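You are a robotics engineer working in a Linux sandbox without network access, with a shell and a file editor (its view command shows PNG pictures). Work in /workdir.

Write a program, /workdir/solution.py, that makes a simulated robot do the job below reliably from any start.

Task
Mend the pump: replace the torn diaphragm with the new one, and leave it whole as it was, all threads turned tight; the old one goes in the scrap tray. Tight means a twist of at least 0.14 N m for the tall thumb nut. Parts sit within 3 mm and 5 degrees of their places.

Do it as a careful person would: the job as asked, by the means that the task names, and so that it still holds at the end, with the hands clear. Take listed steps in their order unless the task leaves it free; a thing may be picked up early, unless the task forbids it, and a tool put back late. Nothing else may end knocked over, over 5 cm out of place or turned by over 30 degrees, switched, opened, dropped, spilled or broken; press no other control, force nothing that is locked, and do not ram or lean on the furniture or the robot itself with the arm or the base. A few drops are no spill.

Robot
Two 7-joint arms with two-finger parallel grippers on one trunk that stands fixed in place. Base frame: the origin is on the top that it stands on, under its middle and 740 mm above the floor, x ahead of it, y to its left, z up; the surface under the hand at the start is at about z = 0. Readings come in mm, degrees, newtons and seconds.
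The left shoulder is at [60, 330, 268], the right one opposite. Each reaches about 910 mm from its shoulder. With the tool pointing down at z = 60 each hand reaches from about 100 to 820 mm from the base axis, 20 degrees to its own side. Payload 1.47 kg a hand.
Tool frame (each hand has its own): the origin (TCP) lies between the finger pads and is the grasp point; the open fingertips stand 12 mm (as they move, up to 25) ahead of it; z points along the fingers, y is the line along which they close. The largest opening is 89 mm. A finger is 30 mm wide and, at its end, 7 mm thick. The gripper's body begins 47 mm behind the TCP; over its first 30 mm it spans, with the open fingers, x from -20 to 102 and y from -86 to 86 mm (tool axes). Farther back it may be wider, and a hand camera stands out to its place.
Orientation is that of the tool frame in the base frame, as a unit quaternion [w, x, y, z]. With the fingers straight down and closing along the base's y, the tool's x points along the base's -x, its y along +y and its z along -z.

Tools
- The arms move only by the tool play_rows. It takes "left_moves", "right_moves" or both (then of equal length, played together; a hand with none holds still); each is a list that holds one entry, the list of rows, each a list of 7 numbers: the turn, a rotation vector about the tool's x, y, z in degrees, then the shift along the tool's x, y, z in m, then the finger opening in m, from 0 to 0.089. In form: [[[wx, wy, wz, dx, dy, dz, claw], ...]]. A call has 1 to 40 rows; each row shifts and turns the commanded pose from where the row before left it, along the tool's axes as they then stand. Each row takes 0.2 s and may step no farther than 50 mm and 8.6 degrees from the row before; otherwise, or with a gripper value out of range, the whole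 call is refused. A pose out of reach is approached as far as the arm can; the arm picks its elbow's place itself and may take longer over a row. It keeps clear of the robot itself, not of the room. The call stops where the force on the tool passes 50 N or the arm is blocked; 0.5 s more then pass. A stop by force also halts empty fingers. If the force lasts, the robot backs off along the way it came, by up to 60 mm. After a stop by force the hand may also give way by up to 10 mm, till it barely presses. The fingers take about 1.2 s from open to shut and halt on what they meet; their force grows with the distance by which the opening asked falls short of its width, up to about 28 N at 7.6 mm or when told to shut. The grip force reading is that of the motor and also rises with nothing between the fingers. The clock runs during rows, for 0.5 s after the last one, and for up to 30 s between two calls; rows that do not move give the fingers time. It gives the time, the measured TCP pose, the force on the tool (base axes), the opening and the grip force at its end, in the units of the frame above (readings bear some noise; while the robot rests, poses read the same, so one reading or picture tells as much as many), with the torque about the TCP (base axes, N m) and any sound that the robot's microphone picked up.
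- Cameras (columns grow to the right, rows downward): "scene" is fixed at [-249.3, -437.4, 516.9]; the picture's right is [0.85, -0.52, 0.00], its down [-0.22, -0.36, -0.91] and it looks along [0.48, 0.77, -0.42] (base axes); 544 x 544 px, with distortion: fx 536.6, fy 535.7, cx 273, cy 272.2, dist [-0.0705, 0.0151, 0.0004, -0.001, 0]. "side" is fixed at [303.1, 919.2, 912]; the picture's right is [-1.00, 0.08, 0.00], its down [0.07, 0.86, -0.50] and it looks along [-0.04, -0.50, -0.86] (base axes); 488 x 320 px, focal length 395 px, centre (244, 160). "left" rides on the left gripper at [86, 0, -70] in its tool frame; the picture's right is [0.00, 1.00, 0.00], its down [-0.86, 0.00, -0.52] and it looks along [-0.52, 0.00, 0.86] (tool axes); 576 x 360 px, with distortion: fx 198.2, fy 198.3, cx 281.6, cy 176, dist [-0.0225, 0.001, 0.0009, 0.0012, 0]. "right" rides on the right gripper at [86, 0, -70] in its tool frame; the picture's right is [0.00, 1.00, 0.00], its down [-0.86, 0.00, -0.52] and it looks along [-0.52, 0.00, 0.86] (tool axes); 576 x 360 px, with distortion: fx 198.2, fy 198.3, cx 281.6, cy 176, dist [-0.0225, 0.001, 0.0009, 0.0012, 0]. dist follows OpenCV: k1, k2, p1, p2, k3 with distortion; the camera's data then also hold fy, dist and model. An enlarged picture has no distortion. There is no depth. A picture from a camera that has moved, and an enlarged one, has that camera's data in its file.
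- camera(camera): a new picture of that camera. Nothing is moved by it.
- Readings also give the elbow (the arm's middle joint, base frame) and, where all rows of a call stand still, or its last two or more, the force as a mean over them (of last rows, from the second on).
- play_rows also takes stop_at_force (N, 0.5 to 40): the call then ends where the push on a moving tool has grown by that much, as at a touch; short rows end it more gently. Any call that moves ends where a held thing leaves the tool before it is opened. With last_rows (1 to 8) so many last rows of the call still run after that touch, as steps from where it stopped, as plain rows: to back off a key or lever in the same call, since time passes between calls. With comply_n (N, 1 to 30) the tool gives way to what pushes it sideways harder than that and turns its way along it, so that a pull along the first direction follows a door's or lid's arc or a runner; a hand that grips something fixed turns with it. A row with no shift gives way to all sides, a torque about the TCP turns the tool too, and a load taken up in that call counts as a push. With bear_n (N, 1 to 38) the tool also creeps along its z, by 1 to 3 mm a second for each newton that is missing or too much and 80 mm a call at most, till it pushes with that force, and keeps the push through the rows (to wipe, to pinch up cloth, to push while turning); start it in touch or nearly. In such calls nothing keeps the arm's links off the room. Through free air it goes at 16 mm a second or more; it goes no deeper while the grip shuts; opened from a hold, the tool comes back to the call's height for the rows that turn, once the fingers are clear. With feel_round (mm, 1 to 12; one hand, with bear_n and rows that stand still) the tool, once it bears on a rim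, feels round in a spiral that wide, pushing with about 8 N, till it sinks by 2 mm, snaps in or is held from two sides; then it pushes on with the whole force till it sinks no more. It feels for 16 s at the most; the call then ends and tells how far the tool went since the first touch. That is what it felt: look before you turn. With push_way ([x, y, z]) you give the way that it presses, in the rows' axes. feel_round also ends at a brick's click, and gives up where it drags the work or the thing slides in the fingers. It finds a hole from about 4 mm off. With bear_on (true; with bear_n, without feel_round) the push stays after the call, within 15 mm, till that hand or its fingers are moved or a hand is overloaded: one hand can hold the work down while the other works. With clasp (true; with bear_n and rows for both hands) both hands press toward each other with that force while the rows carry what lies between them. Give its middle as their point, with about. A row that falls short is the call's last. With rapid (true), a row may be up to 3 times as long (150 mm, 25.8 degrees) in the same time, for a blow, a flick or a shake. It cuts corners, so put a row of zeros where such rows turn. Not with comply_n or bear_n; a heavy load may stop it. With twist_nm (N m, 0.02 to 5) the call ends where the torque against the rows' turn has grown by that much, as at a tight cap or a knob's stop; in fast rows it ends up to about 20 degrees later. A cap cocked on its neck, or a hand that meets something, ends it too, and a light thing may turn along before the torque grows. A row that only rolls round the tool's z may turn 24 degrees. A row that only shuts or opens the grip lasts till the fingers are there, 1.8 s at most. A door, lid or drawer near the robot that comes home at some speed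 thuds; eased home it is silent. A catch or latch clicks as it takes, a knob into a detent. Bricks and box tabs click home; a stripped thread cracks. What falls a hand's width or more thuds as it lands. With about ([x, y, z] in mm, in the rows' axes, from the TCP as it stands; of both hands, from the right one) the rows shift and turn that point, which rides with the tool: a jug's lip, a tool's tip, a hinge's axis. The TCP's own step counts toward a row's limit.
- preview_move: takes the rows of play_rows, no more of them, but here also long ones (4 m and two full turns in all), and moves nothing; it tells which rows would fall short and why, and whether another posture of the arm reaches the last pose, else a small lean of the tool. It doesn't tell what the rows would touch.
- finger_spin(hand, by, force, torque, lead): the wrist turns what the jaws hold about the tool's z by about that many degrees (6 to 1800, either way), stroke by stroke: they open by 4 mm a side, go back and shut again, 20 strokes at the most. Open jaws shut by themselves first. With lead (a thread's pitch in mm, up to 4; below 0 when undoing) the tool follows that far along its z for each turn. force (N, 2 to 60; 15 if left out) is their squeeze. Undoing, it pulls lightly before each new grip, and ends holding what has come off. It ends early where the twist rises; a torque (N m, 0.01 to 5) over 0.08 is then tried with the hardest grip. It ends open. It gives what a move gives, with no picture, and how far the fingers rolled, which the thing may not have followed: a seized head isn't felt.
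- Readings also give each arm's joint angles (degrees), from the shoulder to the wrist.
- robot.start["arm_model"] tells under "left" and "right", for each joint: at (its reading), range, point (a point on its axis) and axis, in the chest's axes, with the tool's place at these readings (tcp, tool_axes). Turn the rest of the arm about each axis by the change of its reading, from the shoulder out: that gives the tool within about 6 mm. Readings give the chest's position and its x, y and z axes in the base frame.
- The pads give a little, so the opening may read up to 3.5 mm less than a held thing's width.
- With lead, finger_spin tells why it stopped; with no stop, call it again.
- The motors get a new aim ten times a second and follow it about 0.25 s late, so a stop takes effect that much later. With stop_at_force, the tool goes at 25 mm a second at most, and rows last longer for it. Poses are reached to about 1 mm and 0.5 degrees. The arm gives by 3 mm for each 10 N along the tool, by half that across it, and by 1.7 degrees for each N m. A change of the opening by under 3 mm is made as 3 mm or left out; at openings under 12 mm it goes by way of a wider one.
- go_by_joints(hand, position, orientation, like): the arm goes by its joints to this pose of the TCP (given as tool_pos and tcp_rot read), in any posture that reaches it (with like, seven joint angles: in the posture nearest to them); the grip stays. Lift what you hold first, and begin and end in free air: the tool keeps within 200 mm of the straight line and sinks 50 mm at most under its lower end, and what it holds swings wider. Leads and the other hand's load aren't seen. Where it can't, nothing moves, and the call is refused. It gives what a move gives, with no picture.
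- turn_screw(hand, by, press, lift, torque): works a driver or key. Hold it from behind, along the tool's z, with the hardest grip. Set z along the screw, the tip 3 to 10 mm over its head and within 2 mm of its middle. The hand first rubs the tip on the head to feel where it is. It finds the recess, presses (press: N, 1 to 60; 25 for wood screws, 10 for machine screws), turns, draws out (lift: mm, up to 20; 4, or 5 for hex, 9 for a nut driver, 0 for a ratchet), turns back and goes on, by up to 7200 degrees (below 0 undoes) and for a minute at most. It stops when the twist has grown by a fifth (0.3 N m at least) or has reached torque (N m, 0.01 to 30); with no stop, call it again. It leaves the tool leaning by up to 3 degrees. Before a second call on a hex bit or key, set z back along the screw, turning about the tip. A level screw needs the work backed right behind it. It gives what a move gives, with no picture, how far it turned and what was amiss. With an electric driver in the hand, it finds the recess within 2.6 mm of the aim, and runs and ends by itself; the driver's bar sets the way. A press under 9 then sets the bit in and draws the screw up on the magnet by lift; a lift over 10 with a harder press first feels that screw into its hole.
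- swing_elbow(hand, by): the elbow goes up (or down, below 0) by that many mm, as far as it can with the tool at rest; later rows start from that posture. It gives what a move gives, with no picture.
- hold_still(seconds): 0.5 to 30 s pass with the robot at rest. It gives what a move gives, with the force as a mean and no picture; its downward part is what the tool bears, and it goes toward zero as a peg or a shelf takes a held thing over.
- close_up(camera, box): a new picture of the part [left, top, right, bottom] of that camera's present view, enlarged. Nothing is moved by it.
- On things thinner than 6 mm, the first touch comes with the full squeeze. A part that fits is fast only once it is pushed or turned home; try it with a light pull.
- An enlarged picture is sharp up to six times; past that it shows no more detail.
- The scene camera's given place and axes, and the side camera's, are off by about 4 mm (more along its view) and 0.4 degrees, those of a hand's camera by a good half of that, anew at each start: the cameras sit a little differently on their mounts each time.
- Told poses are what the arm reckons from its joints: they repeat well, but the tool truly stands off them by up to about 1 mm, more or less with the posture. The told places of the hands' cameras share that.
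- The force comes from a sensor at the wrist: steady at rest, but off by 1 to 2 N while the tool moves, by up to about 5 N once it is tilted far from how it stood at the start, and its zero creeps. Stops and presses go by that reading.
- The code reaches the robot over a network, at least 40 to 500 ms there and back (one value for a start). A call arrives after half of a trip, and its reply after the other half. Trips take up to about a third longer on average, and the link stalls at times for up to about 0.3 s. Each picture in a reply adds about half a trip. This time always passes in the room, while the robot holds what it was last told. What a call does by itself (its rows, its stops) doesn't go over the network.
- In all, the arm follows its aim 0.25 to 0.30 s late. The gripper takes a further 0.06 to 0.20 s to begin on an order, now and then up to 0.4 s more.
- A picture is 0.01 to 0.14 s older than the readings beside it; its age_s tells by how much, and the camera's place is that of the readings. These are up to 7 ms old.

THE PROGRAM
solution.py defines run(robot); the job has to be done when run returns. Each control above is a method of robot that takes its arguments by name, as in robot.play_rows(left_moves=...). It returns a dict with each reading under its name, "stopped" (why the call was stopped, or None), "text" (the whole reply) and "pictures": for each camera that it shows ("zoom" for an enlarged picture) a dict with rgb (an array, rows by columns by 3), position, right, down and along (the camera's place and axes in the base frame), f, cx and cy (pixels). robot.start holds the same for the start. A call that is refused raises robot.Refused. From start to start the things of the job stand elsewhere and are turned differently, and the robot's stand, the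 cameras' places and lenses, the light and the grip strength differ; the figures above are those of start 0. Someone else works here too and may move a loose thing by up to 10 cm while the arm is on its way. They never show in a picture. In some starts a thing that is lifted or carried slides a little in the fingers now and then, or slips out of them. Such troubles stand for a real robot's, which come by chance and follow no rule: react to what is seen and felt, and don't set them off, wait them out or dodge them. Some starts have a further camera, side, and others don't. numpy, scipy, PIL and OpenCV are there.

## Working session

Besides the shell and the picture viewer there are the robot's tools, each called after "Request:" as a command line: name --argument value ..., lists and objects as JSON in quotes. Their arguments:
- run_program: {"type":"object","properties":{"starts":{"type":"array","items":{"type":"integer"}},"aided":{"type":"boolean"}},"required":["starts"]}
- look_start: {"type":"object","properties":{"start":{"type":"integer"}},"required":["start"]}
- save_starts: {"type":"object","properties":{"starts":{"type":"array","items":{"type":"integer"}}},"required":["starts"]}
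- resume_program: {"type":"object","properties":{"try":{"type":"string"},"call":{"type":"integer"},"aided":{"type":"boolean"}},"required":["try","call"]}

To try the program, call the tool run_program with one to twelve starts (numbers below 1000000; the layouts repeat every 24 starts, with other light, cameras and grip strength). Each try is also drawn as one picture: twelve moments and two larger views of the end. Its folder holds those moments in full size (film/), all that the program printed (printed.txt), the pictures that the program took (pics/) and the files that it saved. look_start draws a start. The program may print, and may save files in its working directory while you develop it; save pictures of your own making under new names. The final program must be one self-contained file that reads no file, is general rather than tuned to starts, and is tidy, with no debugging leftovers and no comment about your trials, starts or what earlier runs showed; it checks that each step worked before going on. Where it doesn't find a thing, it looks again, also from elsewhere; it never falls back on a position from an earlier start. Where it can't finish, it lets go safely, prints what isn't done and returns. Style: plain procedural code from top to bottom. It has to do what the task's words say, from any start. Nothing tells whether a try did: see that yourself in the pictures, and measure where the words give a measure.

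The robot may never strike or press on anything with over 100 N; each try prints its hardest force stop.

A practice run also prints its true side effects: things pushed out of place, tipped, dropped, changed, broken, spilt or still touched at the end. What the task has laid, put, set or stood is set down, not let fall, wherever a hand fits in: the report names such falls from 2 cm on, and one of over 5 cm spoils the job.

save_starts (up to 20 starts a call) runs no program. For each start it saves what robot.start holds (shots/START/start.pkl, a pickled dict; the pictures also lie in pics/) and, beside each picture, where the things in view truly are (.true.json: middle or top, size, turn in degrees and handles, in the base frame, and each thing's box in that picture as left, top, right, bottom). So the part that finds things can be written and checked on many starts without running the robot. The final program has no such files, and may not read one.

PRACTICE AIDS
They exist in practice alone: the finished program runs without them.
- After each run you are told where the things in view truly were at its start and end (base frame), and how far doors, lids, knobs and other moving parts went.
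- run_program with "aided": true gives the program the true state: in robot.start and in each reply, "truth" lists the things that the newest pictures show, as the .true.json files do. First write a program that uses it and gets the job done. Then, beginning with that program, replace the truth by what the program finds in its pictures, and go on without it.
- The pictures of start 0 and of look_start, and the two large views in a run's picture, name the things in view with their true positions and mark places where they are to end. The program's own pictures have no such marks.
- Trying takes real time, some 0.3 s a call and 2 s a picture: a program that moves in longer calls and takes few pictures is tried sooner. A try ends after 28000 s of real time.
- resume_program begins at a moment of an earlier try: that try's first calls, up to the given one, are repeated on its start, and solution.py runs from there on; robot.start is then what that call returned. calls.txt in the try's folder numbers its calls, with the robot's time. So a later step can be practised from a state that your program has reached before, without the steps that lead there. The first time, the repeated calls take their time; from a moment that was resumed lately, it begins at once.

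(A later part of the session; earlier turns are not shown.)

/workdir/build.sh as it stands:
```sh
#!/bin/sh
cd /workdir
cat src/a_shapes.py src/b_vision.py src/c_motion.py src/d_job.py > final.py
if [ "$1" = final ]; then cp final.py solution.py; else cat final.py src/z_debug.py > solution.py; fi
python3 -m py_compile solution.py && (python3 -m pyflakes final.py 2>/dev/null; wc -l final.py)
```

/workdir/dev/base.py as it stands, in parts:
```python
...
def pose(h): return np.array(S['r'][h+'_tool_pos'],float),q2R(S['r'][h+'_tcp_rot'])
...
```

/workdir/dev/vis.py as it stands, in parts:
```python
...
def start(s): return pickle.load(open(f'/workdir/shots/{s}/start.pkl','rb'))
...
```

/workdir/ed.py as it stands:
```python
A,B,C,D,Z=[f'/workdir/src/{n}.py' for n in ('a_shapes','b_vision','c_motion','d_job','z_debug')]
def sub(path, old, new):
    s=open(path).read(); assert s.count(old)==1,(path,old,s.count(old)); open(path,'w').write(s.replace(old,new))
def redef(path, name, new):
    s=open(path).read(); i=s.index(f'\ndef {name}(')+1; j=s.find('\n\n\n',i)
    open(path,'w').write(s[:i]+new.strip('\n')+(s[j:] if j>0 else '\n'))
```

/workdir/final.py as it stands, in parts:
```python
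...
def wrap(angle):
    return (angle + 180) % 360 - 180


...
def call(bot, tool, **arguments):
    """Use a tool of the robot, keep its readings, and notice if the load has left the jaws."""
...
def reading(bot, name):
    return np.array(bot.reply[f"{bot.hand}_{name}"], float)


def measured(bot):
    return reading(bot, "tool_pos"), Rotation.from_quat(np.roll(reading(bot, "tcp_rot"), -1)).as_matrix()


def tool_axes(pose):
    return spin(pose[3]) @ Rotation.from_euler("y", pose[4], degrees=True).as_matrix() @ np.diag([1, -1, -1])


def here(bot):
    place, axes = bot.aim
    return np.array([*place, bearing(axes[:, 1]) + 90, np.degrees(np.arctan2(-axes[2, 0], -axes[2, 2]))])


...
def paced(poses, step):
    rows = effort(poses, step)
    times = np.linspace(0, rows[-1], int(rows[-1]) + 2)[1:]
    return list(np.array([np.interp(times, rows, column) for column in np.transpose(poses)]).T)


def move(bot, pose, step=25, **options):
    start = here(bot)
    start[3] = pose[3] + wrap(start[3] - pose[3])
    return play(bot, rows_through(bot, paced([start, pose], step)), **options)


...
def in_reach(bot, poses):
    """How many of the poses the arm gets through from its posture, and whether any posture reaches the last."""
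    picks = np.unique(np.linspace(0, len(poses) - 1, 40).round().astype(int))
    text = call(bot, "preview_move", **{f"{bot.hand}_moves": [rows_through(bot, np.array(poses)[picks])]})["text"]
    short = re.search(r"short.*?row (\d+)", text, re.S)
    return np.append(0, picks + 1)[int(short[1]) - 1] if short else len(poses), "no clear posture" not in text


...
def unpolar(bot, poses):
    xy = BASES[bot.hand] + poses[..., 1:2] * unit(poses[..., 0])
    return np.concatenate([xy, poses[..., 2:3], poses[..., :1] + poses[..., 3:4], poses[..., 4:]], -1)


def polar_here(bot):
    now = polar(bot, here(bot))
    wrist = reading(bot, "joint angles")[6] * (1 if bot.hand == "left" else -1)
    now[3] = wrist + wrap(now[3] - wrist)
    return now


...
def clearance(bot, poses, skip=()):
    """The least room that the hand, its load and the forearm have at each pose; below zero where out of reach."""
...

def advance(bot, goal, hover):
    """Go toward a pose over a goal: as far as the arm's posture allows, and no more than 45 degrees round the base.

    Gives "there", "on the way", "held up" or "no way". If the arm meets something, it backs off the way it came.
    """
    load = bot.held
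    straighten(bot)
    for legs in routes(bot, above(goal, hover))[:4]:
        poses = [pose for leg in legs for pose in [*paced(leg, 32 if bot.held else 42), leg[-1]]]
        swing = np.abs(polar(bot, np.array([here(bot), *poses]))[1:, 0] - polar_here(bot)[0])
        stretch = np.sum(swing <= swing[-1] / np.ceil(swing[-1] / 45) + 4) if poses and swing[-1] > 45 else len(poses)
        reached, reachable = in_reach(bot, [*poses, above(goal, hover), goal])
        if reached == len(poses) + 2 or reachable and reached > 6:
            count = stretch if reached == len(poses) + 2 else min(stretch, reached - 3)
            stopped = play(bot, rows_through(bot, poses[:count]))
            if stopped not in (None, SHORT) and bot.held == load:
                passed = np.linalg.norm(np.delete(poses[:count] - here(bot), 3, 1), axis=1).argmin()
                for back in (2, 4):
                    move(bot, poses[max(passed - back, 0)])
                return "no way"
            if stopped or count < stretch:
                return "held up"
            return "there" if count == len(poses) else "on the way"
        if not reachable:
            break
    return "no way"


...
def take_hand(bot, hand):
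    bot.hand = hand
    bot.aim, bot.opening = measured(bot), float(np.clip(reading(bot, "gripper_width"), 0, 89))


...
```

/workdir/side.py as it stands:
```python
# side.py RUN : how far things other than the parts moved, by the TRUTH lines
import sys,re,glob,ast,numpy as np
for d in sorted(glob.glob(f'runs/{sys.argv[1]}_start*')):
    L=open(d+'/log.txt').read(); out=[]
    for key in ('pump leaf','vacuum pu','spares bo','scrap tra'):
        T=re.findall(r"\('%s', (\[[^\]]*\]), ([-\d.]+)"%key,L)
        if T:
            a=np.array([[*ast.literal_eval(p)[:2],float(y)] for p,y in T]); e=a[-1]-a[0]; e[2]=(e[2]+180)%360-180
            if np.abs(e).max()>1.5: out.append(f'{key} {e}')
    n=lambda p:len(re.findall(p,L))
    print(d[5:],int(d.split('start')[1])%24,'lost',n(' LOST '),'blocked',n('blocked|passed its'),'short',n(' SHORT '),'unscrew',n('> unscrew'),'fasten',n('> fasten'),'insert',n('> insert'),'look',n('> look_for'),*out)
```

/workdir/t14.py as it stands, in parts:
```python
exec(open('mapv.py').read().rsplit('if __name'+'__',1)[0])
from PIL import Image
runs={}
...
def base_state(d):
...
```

```bash
cd /workdir && awk '$2>470 && $2<535' runs/034_start3129/calls.txt | awk '{printf "%s:%s:%s ", $1,$2,$4}'; echo; awk '/put_on new diaphragm/{f=1} f{print} /put_on valve plate/{exit}' runs/029_start2505/log.txt | grep -v PREVIEW | cut -c1-150 | uniq | head -24; grep -n "STRAIGHT" runs/035_start3164/log.txt | awk '{gsub(/[\[\]]/,""); if ($8+0>40||$8+0<-40) print}' | head
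```

```text
260:471.7:play_rows 261:473.1:play_rows 262:473.2:close_up 263:474.4:go_by_joints 264:475.4:go_by_joints 265:476.5:go_by_joints 266:477.6:preview_move 267:480.9:play_rows 268:481.8:preview_move 269:483.5:play_rows 270:484.1:preview_move 271:485.9:play_rows 272:487.0:go_by_joints 273:488.2:go_by_joints 274:488.6:preview_move 275:491.4:play_rows 276:492.4:go_by_joints 277:493.4:go_by_joints 278:493.6:preview_move 279:496.5:play_rows 280:496.9:close_up 281:497.8:play_rows 282:500.2:play_rows 283:501.6:play_rows 284:502.8:play_rows 285:504.3:preview_move 286:504.3:preview_move 287:504.4:preview_move 288:504.5:preview_move 289:506.0:preview_move 290:506.2:preview_move 291:506.2:preview_move 292:506.3:preview_move 293:508.0:preview_move 294:508.1:preview_move 295:508.2:preview_move 296:508.3:preview_move 297:509.7:preview_move 298:509.8:preview_move 299:509.9:preview_move 300:510.0:preview_move 301:511.6:preview_move 302:511.7:preview_move 303:511.8:preview_move 304:511.8:preview_move 305:513.6:preview_move 306:513.7:preview_move 307:513.8:preview_move 308:513.9:preview_move 309:515.8:preview_move 310:515.9:preview_move 311:516.0:preview_move 312:516.1:preview_move 313:518.1:preview_move 314:518.2:preview_move 315:518.3:preview_move 316:518.3:preview_move 317:519.5:preview_move 318:519.6:preview_move 319:519.7:preview_move 320:519.8:preview_move 321:521.1:preview_move 322:521.2:preview_move 323:522.6:play_rows 324:523.6:go_by_joints 325:524.7:go_by_joints 326:525.8:go_by_joints 327:526.9:go_by_joints 328:527.9:preview_move 329:532.1:play_rows 330:532.9:play_rows 
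 533.3  > put_on new diaphragm
 533.3    > pick_up new diaphragm
 536.5        STRAIGHT -24 -> [-32.  -2.  -6. 145.  -0.  37.  45.]
 549.9        STRAIGHT 30 -> [ 81. -58.   2. 164.   2.  75.  47.]
 556.2        STRAIGHT 23 -> [122. -33.   3. 172.   3.  40.  48.]
 559.8      approach <(96, 5)> 55 <(96,)> False -> [-163.14    7.61   49.    286.      0.  ] cpu2.8
 559.8      STRAIGHT 78 -> [ 48. -14.  78. 142.  21.  42.  35.]
 559.8      pic call 278 at [-163.    7.  105.] roll 51 elb -71
 559.8      locate [-163.14    7.61    0.     16.  ] 12 0 -> ([-167.19   18.21   -1.01   16.  ], 0.47) 
 559.8      locate [-163.14    7.61   18.     16.  ] 12 0 -> ([-163.57    7.91   18.7    16.  ], 0.68) 
 565.1      lower [-163.57    7.91   49.    286.      0.  ] 5 -> 50.00 
 568.3    pick_up -> True cpu2.9
 568.3    > insert
 568.3        STRAIGHT 94 -> [ 32.  -7.  94. 144.  12.  36.  42.]
 568.3      approach <(6, 5)> 71.50 [0. 0. 0. 0. 0. 0.] -> None cpu6.0
 568.3    insert -> None cpu6.0
 568.3    > park
 568.3        STRAIGHT 94 -> [ 32.  -7.  94. 144.  12.  36.  42.]
 609.1        STRAIGHT 61 -> [121. -12.   4. 156.   1.  36.  50.]
 614.8      approach <(940, 5)> 30 -> [ 120.    -30.     31.   -125.54    0.  ] cpu6.7
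 618.4        STOP row 9 (left hand): the force on the tool changed by as much as was asked; the c [119.7 -30.9  31.9] F [-0.4  1.3  2. ] T 0.0 w 15.2
 618.4      lower [ 120.    -30.     21.   -125.54    0.  ] -> 31.90 
 621.5      pic call 373 at [120.  -31.1  87.3] roll -45 elb 19 TRUTH [('new diaph', [120.0, -31.0, 7.0], 151.0, 0)]
 621.5      locate [ 120.    -30.      0.   -395.54] 12 0 -> ([ 119.11  -30.72    0.84 -395.54], 0.76) 
47:  88.3        STRAIGHT 41 ->   89.   -6.   41.  130.    5.   55. -113.
```

```bash
cd /workdir && cat > dev/escape_test.py <<'E'


def run(robot):
    s = robot.start
    bot = SimpleNamespace(robot=robot, reply=s, held=None)
    take_hand(bot, 'left')
    bot.opening = 0
    J = lambda: reading(bot, 'joint angles').round().tolist()
    print('start', here(bot).round(), J(), 'elbow', reading(bot, 'elbow'))
    def try_flat(share):
        goal = polar_here(bot); pose = unpolar(bot, goal); now = reading(bot, 'joint angles')
        flat = now * [0, 1, 0, 1, 0, 1, 0] + np.array([-goal[0], 0, 0, 0, 0, 0, goal[3]])
        try:
            call(bot, 'go_by_joints', hand='left', position=pose[:3].tolist(), like=(now + share * (flat - now)).tolist(),
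                 orientation=np.roll(Rotation.from_matrix(tool_axes(pose)).as_quat(), 1).tolist())
            bot.aim = measured(bot); print('  share', share, 'ok', J())
        except robot.Refused as e:
            print('  share', share, 'refused', str(e)[:170])
    try_flat(0.2); try_flat(1)
    for name, d in (('out', (0, 60, 0)), ('in', (0, -60, 0)), ('cw', (-9, 0, 0)), ('ccw', (9, 0, 0)), ('up', (0, 0, 60)), ('in120', (0, -120, 0)), ('up150', (0, 0, 150))):
        goal = unpolar(bot, polar_here(bot) + [*d, 0, 0]); start = here(bot); start[3] = goal[3] + wrap(start[3] - goal[3])
        poses = paced([start, goal], 15)
        print(name, in_reach(bot, poses), len(poses))
    r = call(bot, 'swing_elbow', hand='left', by=40); print('swing up', J(), reading(bot, 'elbow'), r['text'][:150].replace('\n', ' '))
    bot.aim = measured(bot)
    try_flat(0.3)
    for k in range(4):
        print('step in', move(bot, unpolar(bot, polar_here(bot) + [0, -25, 0, 0, 0])), here(bot).round(), J())
        try_flat(0.3)
E
cat final.py dev/escape_test.py > solution.py
```

```text
(no output)
```

Request:
resume_program --try "034_start3129" --call 284 --aided true

```text
start 3129: the program ran to its end; ended at 513 s after 19 calls; force stops 0; side effects: dp diaphragm is still touched; picture: runs/040_start3129/film.png
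truly, at the start (base frame, mm): vacuum pump middle [255.0, 211.0, 78.0], turned -146.0 degrees; new diaphragm middle [-163.0, 8.0, 25.0], turned -159.0 degrees; valve plate middle [205.0, 177.0, 119.0], turned -146.0 degrees; pump head middle [199.0, 173.0, 139.0], turned -146.0 degrees; tall thumb nut middle [227.0, 145.0, 154.0], turned -146.0 degrees; tall thumb nut middle [225.0, 210.0, 154.0], turned -146.0 degrees; tall thumb nut middle [166.0, 171.0, 154.0], turned -146.0 degrees; scrap top [361.0, 568.0, 4.0], turned -153.0 degrees; pump leaflet middle [384.0, 7.0, 133.0], turned -135.0 degrees; scrap tray middle [361.0, 568.0, 13.0], turned -153.0 degrees
truly, at the end (base frame, mm): vacuum pump middle [254.0, 211.0, 78.0], turned -146.0 degrees; new diaphragm middle [-107.0, 91.0, 55.0], turned -158.0 degrees; valve plate middle [325.0, 393.0, 14.0], turned -92.0 degrees; pump head middle [529.0, 370.0, 18.0], turned -99.0 degrees; tall thumb nut middle [144.0, 41.0, 13.0], turned 52.0 degrees; tall thumb nut middle [204.0, 54.0, 13.0], turned 24.0 degrees; tall thumb nut middle [398.0, 330.0, 13.0], turned 114.0 degrees; torn diaphragm middle [360.0, 570.0, 11.0], turned -65.0 degrees; scrap top [361.0, 569.0, 4.0], turned -153.0 degrees; spares board middle [-163.0, 8.0, 9.0], turned -159.0 degrees
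start [-164.    8.   80.  -74.    0.] [32.0, -9.0, 93.0, 144.0, 15.0, 37.0, 39.0] elbow [ -8.  311.1 556.8]
  share 0.2 refused it found no way there; nothing moved
  share 1 refused it found no way there; nothing moved
out (5, True) 5
in (5, True) 5
cw (5, True) 5
ccw (np.int64(4), False) 5
up (5, True) 5
in120 (9, True) 9
up150 (11, True) 11
swing up [32.0, -9.0, 93.0, 144.0, 15.0, 36.0, 39.0] [ -8.  311.1 556.8] time: 504.5 left_tool_pos: [-163.6, 8.4, 79.7] left_tcp_rot: [0.0, 0.798, -0.602, -0.002] left_ft_force: [-0.1, 0.2, -0.8] left_torque: [-0.05, 0.01, 
  share 0.3 refused it found no way there; nothing moved
step in None [-149.   29.   80.  -74.    0.] [52.0, -13.0, 74.0, 149.0, 22.0, 37.0, 34.0]
  share 0.3 ok [69.0, -7.0, 57.0, 149.0, 11.0, 35.0, 43.0]
step in None [-135.   50.   79.  -74.    0.] [73.0, -14.0, 54.0, 154.0, 20.0, 36.0, 36.0]
  share 0.3 ok [87.0, -11.0, 40.0, 154.0, 13.0, 35.0, 41.0]
step in None [-121.   71.   80.  -74.    0.] [89.0, -17.0, 38.0, 158.0, 18.0, 36.0, 38.0]
  share 0.3 ok [96.0, -15.0, 31.0, 159.0, 14.0, 36.0, 41.0]
step in None [-106.   92.   79.  -74.    0.] [100.0, -21.0, 28.0, 164.0, 17.0, 36.0, 39.0]
  share 0.3 ok [106.0, -20.0, 22.0, 164.0, 13.0, 36.0, 41.0]
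```

```bash
cd /workdir && cp solution_039.py solution.py && md5sum solution.py
```

```text
ccd712bdfe1da8626e873964b24e30d1  solution.py
```

```bash
cd /workdir && python3 - <<'E'
exec(open('/workdir/ed.py').read())
sub(C, '''        if not reachable:
            break
    return "no way"
''', '''        if not reachable:
            break
    return "held up" if draw_in(bot) else "no way"
''')
sub(C, '''def advance(bot, goal, hover):''', '''def draw_in(bot):
    """If the trunk keeps the elbow swung aside, bring the hand a little nearer to its base. Gives whether it did."""
    inward = unpolar(bot, polar_here(bot) - [0, 45, 0, 0, 0])
    return abs(reading(bot, "joint angles")[2]) > 40 and clearance(bot, inward) > 0 and not move(bot, inward, 15)


def advance(bot, goal, hover):''')
E
./build.sh && awk 'length>120' final.py && cat > dev/t18.py <<'E'
exec(open('t14.py').read().rsplit('if __name'+'__',1)[0])
bot=base_state(runs[9]); bot.held='new diaphragm'
for n in list(bot.fitted): bot.fitted.pop(n); bot.at[n]=np.array([400,300,0,0.])
p=np.array([-164,8,80,-74,0.]); bot.aim=p[:3],tool_axes(p); bot.reply['left_joint angles']=[32,-9,93,144,15,37,39]
inward = unpolar(bot, polar_here(bot) - [0, 45, 0, 0, 0]); print(inward, repr(clearance(bot, inward)), clearance(bot, inward[None]))
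E
python3 dev/t18.py
```

```text
1577 final.py
[-138.3   44.9   80.   -74.    -0. ] array(22.8) [22.8]
```

Request:
run_program --starts '[3249,3273,3297,3248,3245,3260]' --aided true

```text
start 3249: the program ran to its end; ended at 1016 s after 503 calls; force stops 0; side effects: none; picture: runs/041_start3249/film.png
truly, at the start (base frame, mm): vacuum pump middle [255.0, 211.0, 78.0], turned -146.0 degrees; new diaphragm middle [-163.0, 8.0, 25.0], turned -159.0 degrees; valve plate middle [205.0, 177.0, 119.0], turned -146.0 degrees; pump head middle [199.0, 173.0, 139.0], turned -146.0 degrees; tall thumb nut middle [227.0, 145.0, 154.0], turned -146.0 degrees; tall thumb nut middle [225.0, 210.0, 154.0], turned -146.0 degrees; tall thumb nut middle [166.0, 171.0, 154.0], turned -146.0 degrees; scrap top [361.0, 568.0, 4.0], turned -153.0 degrees; pump leaflet middle [384.0, 7.0, 133.0], turned -135.0 degrees; scrap tray middle [361.0, 568.0, 13.0], turned -153.0 degrees
truly, at the end (base frame, mm): vacuum pump middle [255.0, 211.0, 78.0], turned -146.0 degrees; new diaphragm middle [206.0, 176.0, 107.0], turned -81.0 degrees; valve plate middle [206.0, 176.0, 119.0], turned -145.0 degrees; pump head middle [200.0, 172.0, 139.0], turned -145.0 degrees; tall thumb nut middle [227.0, 144.0, 154.0], turned -67.0 degrees; tall thumb nut middle [225.0, 210.0, 154.0], turned 26.0 degrees; tall thumb nut middle [167.0, 170.0, 154.0], turned 50.0 degrees; torn diaphragm middle [362.0, 569.0, 11.0], turned -65.0 degrees; scrap top [361.0, 569.0, 4.0], turned -153.0 degrees; pump leaflet middle [384.0, 7.0, 133.0], turned -135.0 degrees
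The pump is mended and the torn diaphragm lies in the scrap tray.

start 3273: the program ran to its end; ended at 997 s after 515 calls; force stops 0; side effects: none; picture: runs/041_start3273/film.png
truly, at the start (base frame, mm): vacuum pump middle [255.0, 211.0, 78.0], turned -146.0 degrees; new diaphragm middle [-163.0, 8.0, 25.0], turned -159.0 degrees; valve plate middle [205.0, 177.0, 119.0], turned -146.0 degrees; pump head middle [199.0, 173.0, 139.0], turned -146.0 degrees; tall thumb nut middle [227.0, 145.0, 154.0], turned -146.0 degrees; tall thumb nut middle [225.0, 210.0, 154.0], turned -146.0 degrees; tall thumb nut middle [166.0, 171.0, 154.0], turned -146.0 degrees; scrap top [361.0, 568.0, 4.0], turned -153.0 degrees; pump leaflet middle [384.0, 7.0, 133.0], turned -135.0 degrees; scrap tray middle [361.0, 568.0, 13.0], turned -153.0 degrees
truly, at the end (base frame, mm): vacuum pump middle [255.0, 210.0, 78.0], turned -145.0 degrees; new diaphragm middle [205.0, 175.0, 107.0], turned -81.0 degrees; valve plate middle [205.0, 175.0, 119.0], turned -145.0 degrees; pump head middle [199.0, 171.0, 139.0], turned -146.0 degrees; tall thumb nut middle [227.0, 144.0, 154.0], turned -90.0 degrees; tall thumb nut middle [225.0, 210.0, 154.0], turned 161.0 degrees; tall thumb nut middle [167.0, 169.0, 154.0], turned 87.0 degrees; torn diaphragm middle [359.0, 570.0, 11.0], turned -66.0 degrees; scrap top [361.0, 569.0, 4.0], turned -153.0 degrees; pump leaflet middle [384.0, 7.0, 133.0], turned -135.0 degrees
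The pump is mended and the torn diaphragm lies in the scrap tray.

start 3297: the program ran to its end; ended at 961 s after 501 calls; force stops 0; side effects: none; picture: runs/041_start3297/film.png
truly, at the start (base frame, mm): vacuum pump middle [255.0, 211.0, 78.0], turned -146.0 degrees; new diaphragm middle [-163.0, 8.0, 25.0], turned -159.0 degrees; valve plate middle [205.0, 177.0, 119.0], turned -146.0 degrees; pump head middle [199.0, 173.0, 139.0], turned -146.0 degrees; tall thumb nut middle [227.0, 145.0, 154.0], turned -146.0 degrees; tall thumb nut middle [225.0, 210.0, 154.0], turned -146.0 degrees; tall thumb nut middle [166.0, 171.0, 154.0], turned -146.0 degrees; scrap top [361.0, 568.0, 4.0], turned -153.0 degrees; pump leaflet middle [384.0, 7.0, 133.0], turned -135.0 degrees; scrap tray middle [361.0, 568.0, 13.0], turned -153.0 degrees
truly, at the end (base frame, mm): vacuum pump middle [255.0, 210.0, 78.0], turned -146.0 degrees; new diaphragm middle [205.0, 176.0, 107.0], turned -81.0 degrees; valve plate middle [205.0, 176.0, 119.0], turned -145.0 degrees; pump head middle [199.0, 172.0, 139.0], turned -146.0 degrees; tall thumb nut middle [227.0, 144.0, 154.0], turned -99.0 degrees; tall thumb nut middle [225.0, 210.0, 154.0], turned -10.0 degrees; tall thumb nut middle [167.0, 170.0, 154.0], turned 58.0 degrees; torn diaphragm middle [361.0, 569.0, 11.0], turned -65.0 degrees; scrap top [361.0, 569.0, 4.0], turned -153.0 degrees; pump leaflet middle [384.0, 7.0, 133.0], turned -135.0 degrees
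The pump is mended and the torn diaphragm lies in the scrap tray.

start 3248: the program ran to its end; ended at 980 s after 491 calls; force stops 0; side effects: none; picture: runs/041_start3248/film.png
truly, at the start (base frame, mm): vacuum pump middle [132.0, 121.0, 78.0], turned -128.0 degrees; new diaphragm middle [-179.0, 63.0, 25.0], turned -143.0 degrees; valve plate middle [95.0, 74.0, 119.0], turned -128.0 degrees; pump head middle [90.0, 68.0, 139.0], turned -128.0 degrees; tall thumb nut middle [125.0, 50.0, 154.0], turned -128.0 degrees; tall thumb nut middle [104.0, 112.0, 154.0], turned -128.0 degrees; tall thumb nut middle [60.0, 57.0, 154.0], turned -128.0 degrees; scrap top [301.0, 567.0, 4.0], turned -152.0 degrees; pump leaflet middle [472.0, 106.0, 133.0], turned -120.0 degrees; scrap tray middle [301.0, 567.0, 13.0], turned -152.0 degrees
truly, at the end (base frame, mm): vacuum pump middle [132.0, 121.0, 78.0], turned -128.0 degrees; new diaphragm middle [94.0, 73.0, 107.0], turned -121.0 degrees; valve plate middle [94.0, 73.0, 119.0], turned -128.0 degrees; pump head middle [89.0, 68.0, 139.0], turned -128.0 degrees; tall thumb nut middle [125.0, 50.0, 154.0], turned 26.0 degrees; tall thumb nut middle [103.0, 112.0, 154.0], turned 14.0 degrees; tall thumb nut middle [59.0, 57.0, 154.0], turned -166.0 degrees; torn diaphragm middle [298.0, 569.0, 11.0], turned 3.0 degrees; scrap top [301.0, 567.0, 4.0], turned -152.0 degrees; spares board middle [-179.0, 63.0, 9.0], turned -143.0 degrees
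The pump is mended and the torn diaphragm lies in the scrap tray.

start 3245: the program ran to its end; ended at 1135 s after 600 calls; force stops 0; side effects: none; picture: runs/041_start3245/film.png
truly, at the start (base frame, mm): vacuum pump middle [147.0, -99.0, 78.0], turned 80.0 degrees; new diaphragm middle [198.0, 96.0, 25.0], turned 81.0 degrees; valve plate middle [157.0, -40.0, 119.0], turned 80.0 degrees; pump head middle [159.0, -33.0, 139.0], turned 80.0 degrees; tall thumb nut middle [119.0, -33.0, 154.0], turned 80.0 degrees; tall thumb nut middle [167.0, -78.0, 154.0], turned 80.0 degrees; tall thumb nut middle [180.0, -8.0, 154.0], turned 80.0 degrees; scrap top [231.0, -621.0, 4.0], turned 75.0 degrees; scrap tray middle [231.0, -621.0, 13.0], turned 75.0 degrees; spares board middle [198.0, 96.0, 9.0], turned 81.0 degrees
truly, at the end (base frame, mm): vacuum pump middle [146.0, -99.0, 78.0], turned 80.0 degrees; new diaphragm middle [157.0, -39.0, 107.0], turned 73.0 degrees; valve plate middle [155.0, -40.0, 119.0], turned 80.0 degrees; pump head middle [157.0, -33.0, 139.0], turned 81.0 degrees; tall thumb nut middle [117.0, -33.0, 154.0], turned -103.0 degrees; tall thumb nut middle [166.0, -77.0, 154.0], turned -68.0 degrees; tall thumb nut middle [178.0, -8.0, 154.0], turned -43.0 degrees; torn diaphragm middle [229.0, -622.0, 11.0], turned -46.0 degrees; scrap top [231.0, -621.0, 4.0], turned 75.0 degrees; spares board middle [198.0, 96.0, 9.0], turned 81.0 degrees
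The pump is mended and the torn diaphragm lies in the scrap tray.

start 3260: the program ran to its end; ended at 1200 s after 522 calls; force stops 0; side effects: none; picture: runs/041_start3260/film.png
truly, at the start (base frame, mm): vacuum pump middle [270.0, 272.0, 78.0], turned -171.0 degrees; new diaphragm middle [-244.0, 40.0, 25.0], turned -137.0 degrees; valve plate middle [211.0, 263.0, 119.0], turned -171.0 degrees; pump head middle [203.0, 261.0, 139.0], turned -171.0 degrees; tall thumb nut middle [217.0, 224.0, 154.0], turned -171.0 degrees; tall thumb nut middle [243.0, 285.0, 154.0], turned -171.0 degrees; tall thumb nut middle [173.0, 273.0, 154.0], turned -171.0 degrees; scrap top [315.0, 559.0, 4.0], turned -130.0 degrees; pump leaflet middle [337.0, -38.0, 133.0], turned -133.0 degrees; scrap tray middle [315.0, 559.0, 13.0], turned -130.0 degrees
truly, at the end (base frame, mm): vacuum pump middle [269.0, 272.0, 78.0], turned -171.0 degrees; new diaphragm middle [210.0, 262.0, 107.0], turned -12.0 degrees; valve plate middle [211.0, 262.0, 119.0], turned -171.0 degrees; pump head middle [203.0, 261.0, 139.0], turned -170.0 degrees; tall thumb nut middle [217.0, 224.0, 154.0], turned -9.0 degrees; tall thumb nut middle [242.0, 284.0, 154.0], turned 6.0 degrees; tall thumb nut middle [173.0, 273.0, 154.0], turned 105.0 degrees; torn diaphragm middle [313.0, 560.0, 11.0], turned -109.0 degrees; scrap top [316.0, 559.0, 4.0], turned -130.0 degrees; pump leaflet middle [337.0, -38.0, 133.0], turned -133.0 degrees
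The pump is mended and the torn diaphragm lies in the scrap tray.
```

```bash
cd /workdir && ./build.sh final && python3 side.py 041; for s in 3249 3273 3297; do echo $s; awk '/put_on new diaphragm/{f=1} f&&/> insert/{g=1} g{print} /put_on valve plate/{exit}' runs/041_start$s/log.txt | grep -v "PREVIEW\|refine\|pic call" | cut -c1-130 | uniq | head -9; done; grep "LOST\|HEARD" runs/041_*/log.txt | cut -c1-140
```

```text
1577 final.py
041_start3245 5 lost 0 blocked 0 short 0 unscrew 3 fasten 3 insert 6 look 4
041_start3248 8 lost 0 blocked 0 short 0 unscrew 3 fasten 3 insert 6 look 4
041_start3249 9 lost 0 blocked 0 short 0 unscrew 3 fasten 3 insert 6 look 3
041_start3260 20 lost 0 blocked 0 short 0 unscrew 3 fasten 3 insert 6 look 4
041_start3273 9 lost 0 blocked 0 short 0 unscrew 3 fasten 3 insert 6 look 3
041_start3297 9 lost 0 blocked 0 short 0 unscrew 3 fasten 3 insert 6 look 4
3249
 548.7    > insert
 548.7        STRAIGHT 94 -> [ 31.  -7.  94. 144.  13.  36.  41.]
 558.2        STRAIGHT 67 -> [116.  -8.   8. 153.   2.  34.  49.]
 566.2      approach <(6, 5)> 71.50 [0. 0. 0. 0. 0. 0.] -> [206.07 176.87 131.97 362.24   0.  ] cpu2.4
 572.1        STOP row 18 (left hand): the force on the tool changed by as much as was asked; the  [205.8 176.6 130.7] F [ 0.6 -0.
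 572.1      lower [206.1  176.49 128.62 362.17   0.  ] 4 -> 130.70 
 575.2    insert -> None cpu2.5
 575.2  put_on -> None cpu5.4
 575.2  > put_on valve plate
3273
 534.3    > insert
 534.3        STRAIGHT 94 -> [ 31.  -7.  94. 144.  13.  36.  41.]
 542.7        STRAIGHT 67 -> [120.  -7.   5. 153.   1.  34.  50.]
 550.6      approach <(6, 5)> 71.50 [0. 0. 0. 0. 0. 0.] -> [205.29 175.72 132.32 362.49   0.  ] cpu2.4
 556.3        STOP row 18 (left hand): the force on the tool changed by as much as was asked; the  [206.4 174.8 131.9] F [-0.1  0.
 556.3      lower [205.49 175.95 129.03 362.42   0.  ] 4 -> 131.90 
 559.2    insert -> None cpu2.5
 559.2  put_on -> None cpu5.4
 559.2  > put_on valve plate
3297
 508.9    > insert
 508.9        STRAIGHT 95 -> [ 30.  -8.  95. 144.  13.  36.  41.]
 516.7        STRAIGHT 67 -> [118.  -7.   7. 153.   1.  34.  50.]
 524.0      approach <(6, 5)> 71.50 [0. 0. 0. 0. 0. 0.] -> [204.94 176.14 131.49 362.31   0.  ] cpu2.3
 529.4        STOP row 18 (left hand): the force on the tool changed by as much as was asked; the  [205.3 175.8 130.8] F [-0.6  0.
 529.4      lower [205.02 175.98 128.17 362.44   0.  ] 4 -> 130.80 
 532.5    insert -> None cpu2.4
 532.5  put_on -> None cpu5.3
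 532.5  > put_on valve plate
```

```bash
cd /workdir && ./build.sh final && awk 'length>120' solution.py && rm -rf src_v9 && cp -r src src_v9 && cp solution.py solution_042.py && md5sum solution.py && grep -n "open(\|print(\|pickle\|truth" solution.py
```

```text
1577 final.py
f837549a45e74129c82ae579f1ee4b51  solution.py
1574:        print("The pump is mended and the torn diaphragm lies in the scrap tray.")
1576:        print(f"Stopped: {reason}. Not done:", ", ".join(f"{verb} the {name}" for _, name, verb in steps))
```

Request:
run_program --starts '[3312,3313,3316,3318,3320,3323,3325,3326,3329,3330,3331,3333]'

```text
start 3312: the program ran to its end; ended at 963 s after 468 calls; force stops 0; side effects: none; picture: runs/042_start3312/film.png
truly, at the start (base frame, mm): vacuum pump middle [319.0, 369.0, 78.0], turned 169.0 degrees; new diaphragm middle [-137.0, 89.0, 25.0], turned -129.0 degrees; valve plate middle [260.0, 380.0, 119.0], turned 169.0 degrees; pump head middle [253.0, 382.0, 139.0], turned 169.0 degrees; tall thumb nut middle [253.0, 342.0, 154.0], turned 169.0 degrees; tall thumb nut middle [298.0, 390.0, 154.0], turned 169.0 degrees; tall thumb nut middle [229.0, 403.0, 154.0], turned 169.0 degrees; scrap top [383.0, 601.0, 4.0], turned -113.0 degrees; pump leaflet middle [504.0, 170.0, 133.0], turned -138.0 degrees; scrap tray middle [383.0, 601.0, 13.0], turned -113.0 degrees
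truly, at the end (base frame, mm): vacuum pump middle [319.0, 369.0, 78.0], turned 169.0 degrees; new diaphragm middle [261.0, 380.0, 107.0], turned 20.0 degrees; valve plate middle [261.0, 380.0, 119.0], turned 168.0 degrees; pump head middle [254.0, 381.0, 139.0], turned 169.0 degrees; tall thumb nut middle [253.0, 342.0, 154.0], turned -2.0 degrees; tall thumb nut middle [298.0, 389.0, 154.0], turned -28.0 degrees; tall thumb nut middle [229.0, 403.0, 154.0], turned -67.0 degrees; scrap top [384.0, 601.0, 4.0], turned -113.0 degrees; pump leaflet middle [504.0, 170.0, 133.0], turned -138.0 degrees; scrap tray middle [384.0, 601.0, 13.0], turned -113.0 degrees
The pump is mended and the torn diaphragm lies in the scrap tray.

start 3313: the program ran to its end; ended at 941 s after 470 calls; force stops 0; side effects: none; picture: runs/042_start3313/film.png
truly, at the start (base frame, mm): vacuum pump middle [178.0, 119.0, 78.0], turned -52.0 degrees; new diaphragm middle [85.0, -114.0, 25.0], turned -99.0 degrees; valve plate middle [215.0, 72.0, 119.0], turned -52.0 degrees; pump head middle [219.0, 66.0, 139.0], turned -52.0 degrees; tall thumb nut middle [246.0, 96.0, 154.0], turned -52.0 degrees; tall thumb nut middle [180.0, 90.0, 154.0], turned -52.0 degrees; tall thumb nut middle [223.0, 34.0, 154.0], turned -52.0 degrees; scrap top [108.0, 563.0, 4.0], turned -115.0 degrees; pump leaflet middle [456.0, 374.0, 133.0], turned -105.0 degrees
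truly, at the end (base frame, mm): vacuum pump middle [178.0, 119.0, 78.0], turned -52.0 degrees; new diaphragm middle [216.0, 73.0, 107.0], turned -72.0 degrees; valve plate middle [216.0, 72.0, 119.0], turned -52.0 degrees; pump head middle [221.0, 66.0, 139.0], turned -52.0 degrees; tall thumb nut middle [246.0, 96.0, 154.0], turned 156.0 degrees; tall thumb nut middle [181.0, 90.0, 154.0], turned 126.0 degrees; tall thumb nut middle [225.0, 34.0, 154.0], turned 124.0 degrees; torn diaphragm middle [110.0, 566.0, 11.0], turned 92.0 degrees; scrap top [108.0, 564.0, 4.0], turned -115.0 degrees; spares board middle [85.0, -114.0, 9.0], turned -99.0 degrees; pump leaflet middle [456.0, 374.0, 133.0], turned -105.0 degrees
The pump is mended and the torn diaphragm lies in the scrap tray.

start 3316: the program ran to its end; ended at 925 s after 480 calls; force stops 0; side effects: none; picture: runs/042_start3316/film.png
truly, at the start (base frame, mm): vacuum pump middle [312.0, 360.0, 78.0], turned -84.0 degrees; new diaphragm middle [-132.0, 125.0, 25.0], turned -141.0 degrees; valve plate middle [318.0, 300.0, 119.0], turned -84.0 degrees; pump head middle [319.0, 293.0, 139.0], turned -84.0 degrees; tall thumb nut middle [357.0, 304.0, 154.0], turned -84.0 degrees; tall thumb nut middle [298.0, 333.0, 154.0], turned -84.0 degrees; tall thumb nut middle [306.0, 263.0, 154.0], turned -84.0 degrees; scrap top [434.0, 587.0, 4.0], turned -141.0 degrees; pump leaflet middle [501.0, 154.0, 133.0], turned -147.0 degrees
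truly, at the end (base frame, mm): vacuum pump middle [312.0, 359.0, 78.0], turned -84.0 degrees; new diaphragm middle [318.0, 299.0, 107.0], turned -38.0 degrees; valve plate middle [319.0, 300.0, 119.0], turned -84.0 degrees; pump head middle [318.0, 292.0, 139.0], turned -84.0 degrees; tall thumb nut middle [357.0, 304.0, 154.0], turned 53.0 degrees; tall thumb nut middle [298.0, 333.0, 154.0], turned 44.0 degrees; tall thumb nut middle [305.0, 263.0, 154.0], turned 165.0 degrees; torn diaphragm middle [434.0, 589.0, 11.0], turned -39.0 degrees; scrap top [434.0, 587.0, 4.0], turned -141.0 degrees; pump leaflet middle [501.0, 154.0, 133.0], turned -147.0 degrees
The pump is mended and the torn diaphragm lies in the scrap tray.

start 3318: the program ran to its end; ended at 990 s after 498 calls; force stops 0; side effects: none; picture: runs/042_start3318/film.png
truly, at the start (base frame, mm): vacuum pump middle [183.0, 165.0, 78.0], turned -107.0 degrees; new diaphragm middle [-127.0, 102.0, 25.0], turned -119.0 degrees; valve plate middle [166.0, 108.0, 119.0], turned -107.0 degrees; pump head middle [163.0, 101.0, 139.0], turned -107.0 degrees; tall thumb nut middle [203.0, 96.0, 154.0], turned -107.0 degrees; tall thumb nut middle [160.0, 146.0, 154.0], turned -107.0 degrees; tall thumb nut middle [139.0, 79.0, 154.0], turned -107.0 degrees; scrap top [385.0, 624.0, 4.0], turned -169.0 degrees; pump leaflet middle [447.0, 71.0, 133.0], turned -143.0 degrees; scrap tray middle [385.0, 624.0, 13.0], turned -169.0 degrees
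truly, at the end (base frame, mm): vacuum pump middle [183.0, 166.0, 78.0], turned -107.0 degrees; new diaphragm middle [165.0, 109.0, 107.0], turned -43.0 degrees; valve plate middle [165.0, 108.0, 119.0], turned -107.0 degrees; pump head middle [163.0, 101.0, 139.0], turned -108.0 degrees; tall thumb nut middle [203.0, 97.0, 154.0], turned 100.0 degrees; tall thumb nut middle [160.0, 147.0, 154.0], turned 84.0 degrees; tall thumb nut middle [139.0, 80.0, 154.0], turned 43.0 degrees; torn diaphragm middle [385.0, 626.0, 11.0], turned -1.0 degrees; scrap top [386.0, 624.0, 4.0], turned -169.0 degrees; pump leaflet middle [447.0, 71.0, 133.0], turned -143.0 degrees; spares board middle [-127.0, 102.0, 9.0], turned -119.0 degrees
The pump is mended and the torn diaphragm lies in the scrap tray.

start 3320: the program ran to its end; ended at 959 s after 490 calls; force stops 0; side effects: none; picture: runs/042_start3320/film.png
truly, at the start (base frame, mm): vacuum pump middle [132.0, 121.0, 78.0], turned -128.0 degrees; new diaphragm middle [-179.0, 63.0, 25.0], turned -143.0 degrees; valve plate middle [95.0, 74.0, 119.0], turned -128.0 degrees; pump head middle [90.0, 68.0, 139.0], turned -128.0 degrees; tall thumb nut middle [125.0, 50.0, 154.0], turned -128.0 degrees; tall thumb nut middle [104.0, 112.0, 154.0], turned -128.0 degrees; tall thumb nut middle [60.0, 57.0, 154.0], turned -128.0 degrees; scrap top [301.0, 567.0, 4.0], turned -152.0 degrees; pump leaflet middle [472.0, 106.0, 133.0], turned -120.0 degrees; scrap tray middle [301.0, 567.0, 13.0], turned -152.0 degrees
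truly, at the end (base frame, mm): vacuum pump middle [132.0, 121.0, 78.0], turned -128.0 degrees; new diaphragm middle [95.0, 73.0, 107.0], turned -75.0 degrees; valve plate middle [95.0, 74.0, 119.0], turned -128.0 degrees; pump head middle [90.0, 67.0, 139.0], turned -128.0 degrees; tall thumb nut middle [125.0, 50.0, 154.0], turned 53.0 degrees; tall thumb nut middle [103.0, 112.0, 154.0], turned -15.0 degrees; tall thumb nut middle [60.0, 56.0, 154.0], turned -170.0 degrees; torn diaphragm middle [302.0, 568.0, 11.0], turned 2.0 degrees; scrap top [301.0, 567.0, 4.0], turned -152.0 degrees; spares board middle [-179.0, 63.0, 9.0], turned -143.0 degrees
The pump is mended and the torn diaphragm lies in the scrap tray.

start 3323: the program ran to its end; ended at 736 s after 433 calls; force stops 0; side effects: none; picture: runs/042_start3323/film.png
truly, at the start (base frame, mm): vacuum pump middle [259.0, 190.0, 78.0], turned -140.0 degrees; new diaphragm middle [-108.0, 113.0, 25.0], turned -152.0 degrees; valve plate middle [213.0, 151.0, 119.0], turned -140.0 degrees; pump head middle [207.0, 146.0, 139.0], turned -140.0 degrees; tall thumb nut middle [238.0, 121.0, 154.0], turned -140.0 degrees; tall thumb nut middle [229.0, 186.0, 154.0], turned -140.0 degrees; tall thumb nut middle [175.0, 141.0, 154.0], turned -140.0 degrees; scrap top [474.0, 606.0, 4.0], turned -128.0 degrees; pump leaflet middle [456.0, 86.0, 133.0], turned -126.0 degrees; scrap tray middle [474.0, 606.0, 13.0], turned -128.0 degrees
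truly, at the end (base frame, mm): vacuum pump middle [259.0, 190.0, 78.0], turned -140.0 degrees; new diaphragm middle [-37.0, 142.0, 7.0], turned -15.0 degrees; valve plate middle [360.0, 404.0, 14.0], turned -92.0 degrees; pump head middle [185.0, 359.0, 18.0], turned -179.0 degrees; tall thumb nut middle [144.0, 6.0, 13.0], turned 45.0 degrees; tall thumb nut middle [217.0, 17.0, 13.0], turned 17.0 degrees; tall thumb nut middle [182.0, -55.0, 13.0], turned -18.0 degrees; torn diaphragm middle [476.0, 607.0, 11.0], turned -55.0 degrees; scrap top [475.0, 606.0, 4.0], turned -128.0 degrees; pump leaflet middle [456.0, 86.0, 133.0], turned -126.0 degrees
Stopped: the new diaphragm doesn't go into its place. Not done: fit the new diaphragm, fit the valve plate, fit the pump head, fit the first nut, fit the second nut, fit the third nut

start 3325: the program ran to its end; ended at 986 s after 465 calls; force stops 0; side effects: none; picture: runs/042_start3325/film.png
truly, at the start (base frame, mm): vacuum pump middle [252.0, 364.0, 78.0], turned -72.0 degrees; new diaphragm middle [-133.0, 162.0, 25.0], turned -133.0 degrees; valve plate middle [271.0, 306.0, 119.0], turned -72.0 degrees; pump head middle [273.0, 299.0, 139.0], turned -72.0 degrees; tall thumb nut middle [308.0, 318.0, 154.0], turned -72.0 degrees; tall thumb nut middle [244.0, 335.0, 154.0], turned -72.0 degrees; tall thumb nut middle [265.0, 268.0, 154.0], turned -72.0 degrees; scrap top [446.0, 627.0, 4.0], turned -116.0 degrees; pump leaflet middle [466.0, 80.0, 133.0], turned -120.0 degrees
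truly, at the end (base frame, mm): vacuum pump middle [253.0, 364.0, 78.0], turned -72.0 degrees; new diaphragm middle [271.0, 305.0, 107.0], turned 11.0 degrees; valve plate middle [271.0, 306.0, 119.0], turned -73.0 degrees; pump head middle [273.0, 299.0, 139.0], turned -71.0 degrees; tall thumb nut middle [308.0, 318.0, 154.0], turned 101.0 degrees; tall thumb nut middle [244.0, 335.0, 154.0], turned 79.0 degrees; tall thumb nut middle [266.0, 268.0, 154.0], turned 135.0 degrees; torn diaphragm middle [447.0, 628.0, 11.0], turned -35.0 degrees; scrap top [446.0, 628.0, 4.0], turned -116.0 degrees; pump leaflet middle [466.0, 80.0, 133.0], turned -120.0 degrees
The pump is mended and the torn diaphragm lies in the scrap tray.

start 3326: the program ran to its end; ended at 1403 s after 765 calls; force stops 0; side effects: none; picture: runs/042_start3326/film.png
truly, at the start (base frame, mm): vacuum pump middle [163.0, 91.0, 78.0], turned -78.0 degrees; new diaphragm middle [103.0, -108.0, 25.0], turned -84.0 degrees; valve plate middle [175.0, 32.0, 119.0], turned -78.0 degrees; pump head middle [176.0, 25.0, 139.0], turned -78.0 degrees; tall thumb nut middle [213.0, 40.0, 154.0], turned -78.0 degrees; tall thumb nut middle [151.0, 63.0, 154.0], turned -78.0 degrees; tall thumb nut middle [166.0, -6.0, 154.0], turned -78.0 degrees; scrap top [105.0, 642.0, 4.0], turned -82.0 degrees; pump leaflet middle [430.0, 364.0, 133.0], turned -102.0 degrees
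truly, at the end (base frame, mm): vacuum pump middle [163.0, 91.0, 78.0], turned -78.0 degrees; new diaphragm middle [175.0, 31.0, 107.0], turned -59.0 degrees; valve plate middle [175.0, 32.0, 119.0], turned -78.0 degrees; pump head middle [176.0, 25.0, 139.0], turned -79.0 degrees; tall thumb nut middle [213.0, 40.0, 154.0], turned 161.0 degrees; tall thumb nut middle [107.0, 129.0, 21.0], turned -168.0 degrees; tall thumb nut middle [166.0, -6.0, 154.0], turned 14.0 degrees; scrap top [105.0, 643.0, 4.0], turned -82.0 degrees; spares board middle [103.0, -108.0, 9.0], turned -84.0 degrees
Stopped: the second nut isn't found. Not done: fit the second nut

start 3329: the program ran to its end; ended at 926 s after 472 calls; force stops 0; side effects: none; picture: runs/042_start3329/film.png
truly, at the start (base frame, mm): vacuum pump middle [248.0, 274.0, 78.0], turned -113.0 degrees; new diaphragm middle [-122.0, 97.0, 25.0], turned -136.0 degrees; valve plate middle [225.0, 219.0, 119.0], turned -113.0 degrees; pump head middle [222.0, 212.0, 139.0], turned -113.0 degrees; tall thumb nut middle [261.0, 203.0, 154.0], turned -113.0 degrees; tall thumb nut middle [223.0, 258.0, 154.0], turned -113.0 degrees; tall thumb nut middle [196.0, 193.0, 154.0], turned -113.0 degrees; scrap top [395.0, 667.0, 4.0], turned -130.0 degrees; pump leaflet middle [501.0, 135.0, 133.0], turned -117.0 degrees; scrap tray middle [395.0, 667.0, 13.0], turned -130.0 degrees
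truly, at the end (base frame, mm): vacuum pump middle [248.0, 275.0, 78.0], turned -114.0 degrees; new diaphragm middle [225.0, 219.0, 107.0], turned -54.0 degrees; valve plate middle [224.0, 220.0, 119.0], turned -114.0 degrees; pump head middle [221.0, 213.0, 139.0], turned -113.0 degrees; tall thumb nut middle [260.0, 204.0, 154.0], turned 105.0 degrees; tall thumb nut middle [223.0, 258.0, 154.0], turned 77.0 degrees; tall thumb nut middle [195.0, 194.0, 154.0], turned 72.0 degrees; torn diaphragm middle [395.0, 668.0, 11.0], turned -26.0 degrees; scrap top [395.0, 667.0, 4.0], turned -130.0 degrees; pump leaflet middle [501.0, 135.0, 133.0], turned -117.0 degrees
The pump is mended and the torn diaphragm lies in the scrap tray.

start 3330: the program ran to its end; ended at 720 s after 350 calls; force stops 1, the hardest at 156 N; side effects: none; picture: runs/042_start3330/film.png
truly, at the start (base frame, mm): vacuum pump middle [234.0, 285.0, 78.0], turned -135.0 degrees; new diaphragm middle [-181.0, 19.0, 25.0], turned -140.0 degrees; valve plate middle [192.0, 243.0, 119.0], turned -135.0 degrees; pump head middle [186.0, 238.0, 139.0], turned -135.0 degrees; tall thumb nut middle [219.0, 215.0, 154.0], turned -135.0 degrees; tall thumb nut middle [205.0, 279.0, 154.0], turned -135.0 degrees; tall thumb nut middle [155.0, 229.0, 154.0], turned -135.0 degrees; scrap top [279.0, 550.0, 4.0], turned -158.0 degrees; pump leaflet middle [378.0, 31.0, 133.0], turned -135.0 degrees; scrap tray middle [279.0, 550.0, 13.0], turned -158.0 degrees
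truly, at the end (base frame, mm): vacuum pump middle [236.0, 288.0, 78.0], turned -134.0 degrees; new diaphragm middle [194.0, 245.0, 107.0], turned -37.0 degrees; valve plate middle [469.0, 546.0, 14.0], turned -77.0 degrees; pump head middle [467.0, 385.0, 18.0], turned -97.0 degrees; tall thumb nut middle [181.0, 66.0, 13.0], turned -28.0 degrees; tall thumb nut middle [336.0, 222.0, 13.0], turned 59.0 degrees; tall thumb nut middle [286.0, 162.0, 13.0], turned -167.0 degrees; torn diaphragm middle [281.0, 547.0, 11.0], turned -60.0 degrees; scrap top [279.0, 550.0, 4.0], turned -158.0 degrees; pump leaflet middle [378.0, 31.0, 133.0], turned -135.0 degrees; scrap tray middle [279.0, 550.0, 13.0], turned -158.0 degrees
Stopped: row 1 steps farther than a row can; nothing moved. Not done: fit the valve plate, fit the pump head, fit the first nut, fit the second nut, fit the third nut

start 3331: the program ran to its end; ended at 993 s after 502 calls; force stops 0; side effects: none; picture: runs/042_start3331/film.png
truly, at the start (base frame, mm): vacuum pump middle [126.0, 178.0, 78.0], turned -126.0 degrees; new diaphragm middle [-248.0, -5.0, 25.0], turned -149.0 degrees; valve plate middle [91.0, 130.0, 119.0], turned -126.0 degrees; pump head middle [86.0, 124.0, 139.0], turned -126.0 degrees; tall thumb nut middle [122.0, 107.0, 154.0], turned -126.0 degrees; tall thumb nut middle [98.0, 168.0, 154.0], turned -126.0 degrees; tall thumb nut middle [56.0, 111.0, 154.0], turned -126.0 degrees; scrap top [332.0, 511.0, 4.0], turned -155.0 degrees; pump leaflet middle [355.0, -10.0, 133.0], turned -139.0 degrees; scrap tray middle [332.0, 511.0, 13.0], turned -155.0 degrees
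truly, at the end (base frame, mm): vacuum pump middle [126.0, 178.0, 78.0], turned -126.0 degrees; new diaphragm middle [91.0, 129.0, 107.0], turned -94.0 degrees; valve plate middle [91.0, 131.0, 119.0], turned -127.0 degrees; pump head middle [86.0, 124.0, 139.0], turned -126.0 degrees; tall thumb nut middle [122.0, 107.0, 154.0], turned 74.0 degrees; tall thumb nut middle [99.0, 168.0, 154.0], turned 36.0 degrees; tall thumb nut middle [56.0, 112.0, 154.0], turned 24.0 degrees; torn diaphragm middle [333.0, 513.0, 11.0], turned -12.0 degrees; scrap top [332.0, 511.0, 4.0], turned -155.0 degrees; pump leaflet middle [355.0, -10.0, 133.0], turned -139.0 degrees
The pump is mended and the torn diaphragm lies in the scrap tray.

start 3333: the program ran to its end; ended at 1042 s after 510 calls; force stops 0; side effects: none; picture: runs/042_start3333/film.png
truly, at the start (base frame, mm): vacuum pump middle [199.0, -86.0, 78.0], turned 159.0 degrees; new diaphragm middle [257.0, 187.0, 25.0], turned 113.0 degrees; valve plate middle [143.0, -64.0, 119.0], turned 159.0 degrees; pump head middle [136.0, -61.0, 139.0], turned 159.0 degrees; tall thumb nut middle [129.0, -100.0, 154.0], turned 159.0 degrees; tall thumb nut middle [182.0, -61.0, 154.0], turned 159.0 degrees; tall thumb nut middle [116.0, -35.0, 154.0], turned 159.0 degrees; scrap top [188.0, -613.0, 4.0], turned 113.0 degrees; scrap tray middle [188.0, -613.0, 13.0], turned 113.0 degrees
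truly, at the end (base frame, mm): vacuum pump middle [199.0, -85.0, 78.0], turned 159.0 degrees; new diaphragm middle [142.0, -64.0, 107.0], turned 111.0 degrees; valve plate middle [144.0, -63.0, 119.0], turned 159.0 degrees; pump head middle [137.0, -61.0, 139.0], turned 159.0 degrees; tall thumb nut middle [129.0, -100.0, 154.0], turned -106.0 degrees; tall thumb nut middle [182.0, -61.0, 154.0], turned -93.0 degrees; tall thumb nut middle [116.0, -35.0, 154.0], turned -16.0 degrees; torn diaphragm middle [187.0, -615.0, 11.0], turned 27.0 degrees; scrap top [188.0, -613.0, 4.0], turned 113.0 degrees; pump leaflet middle [-171.0, -318.0, 133.0], turned 71.0 degrees
The pump is mended and the torn diaphragm lies in the scrap tray.
```

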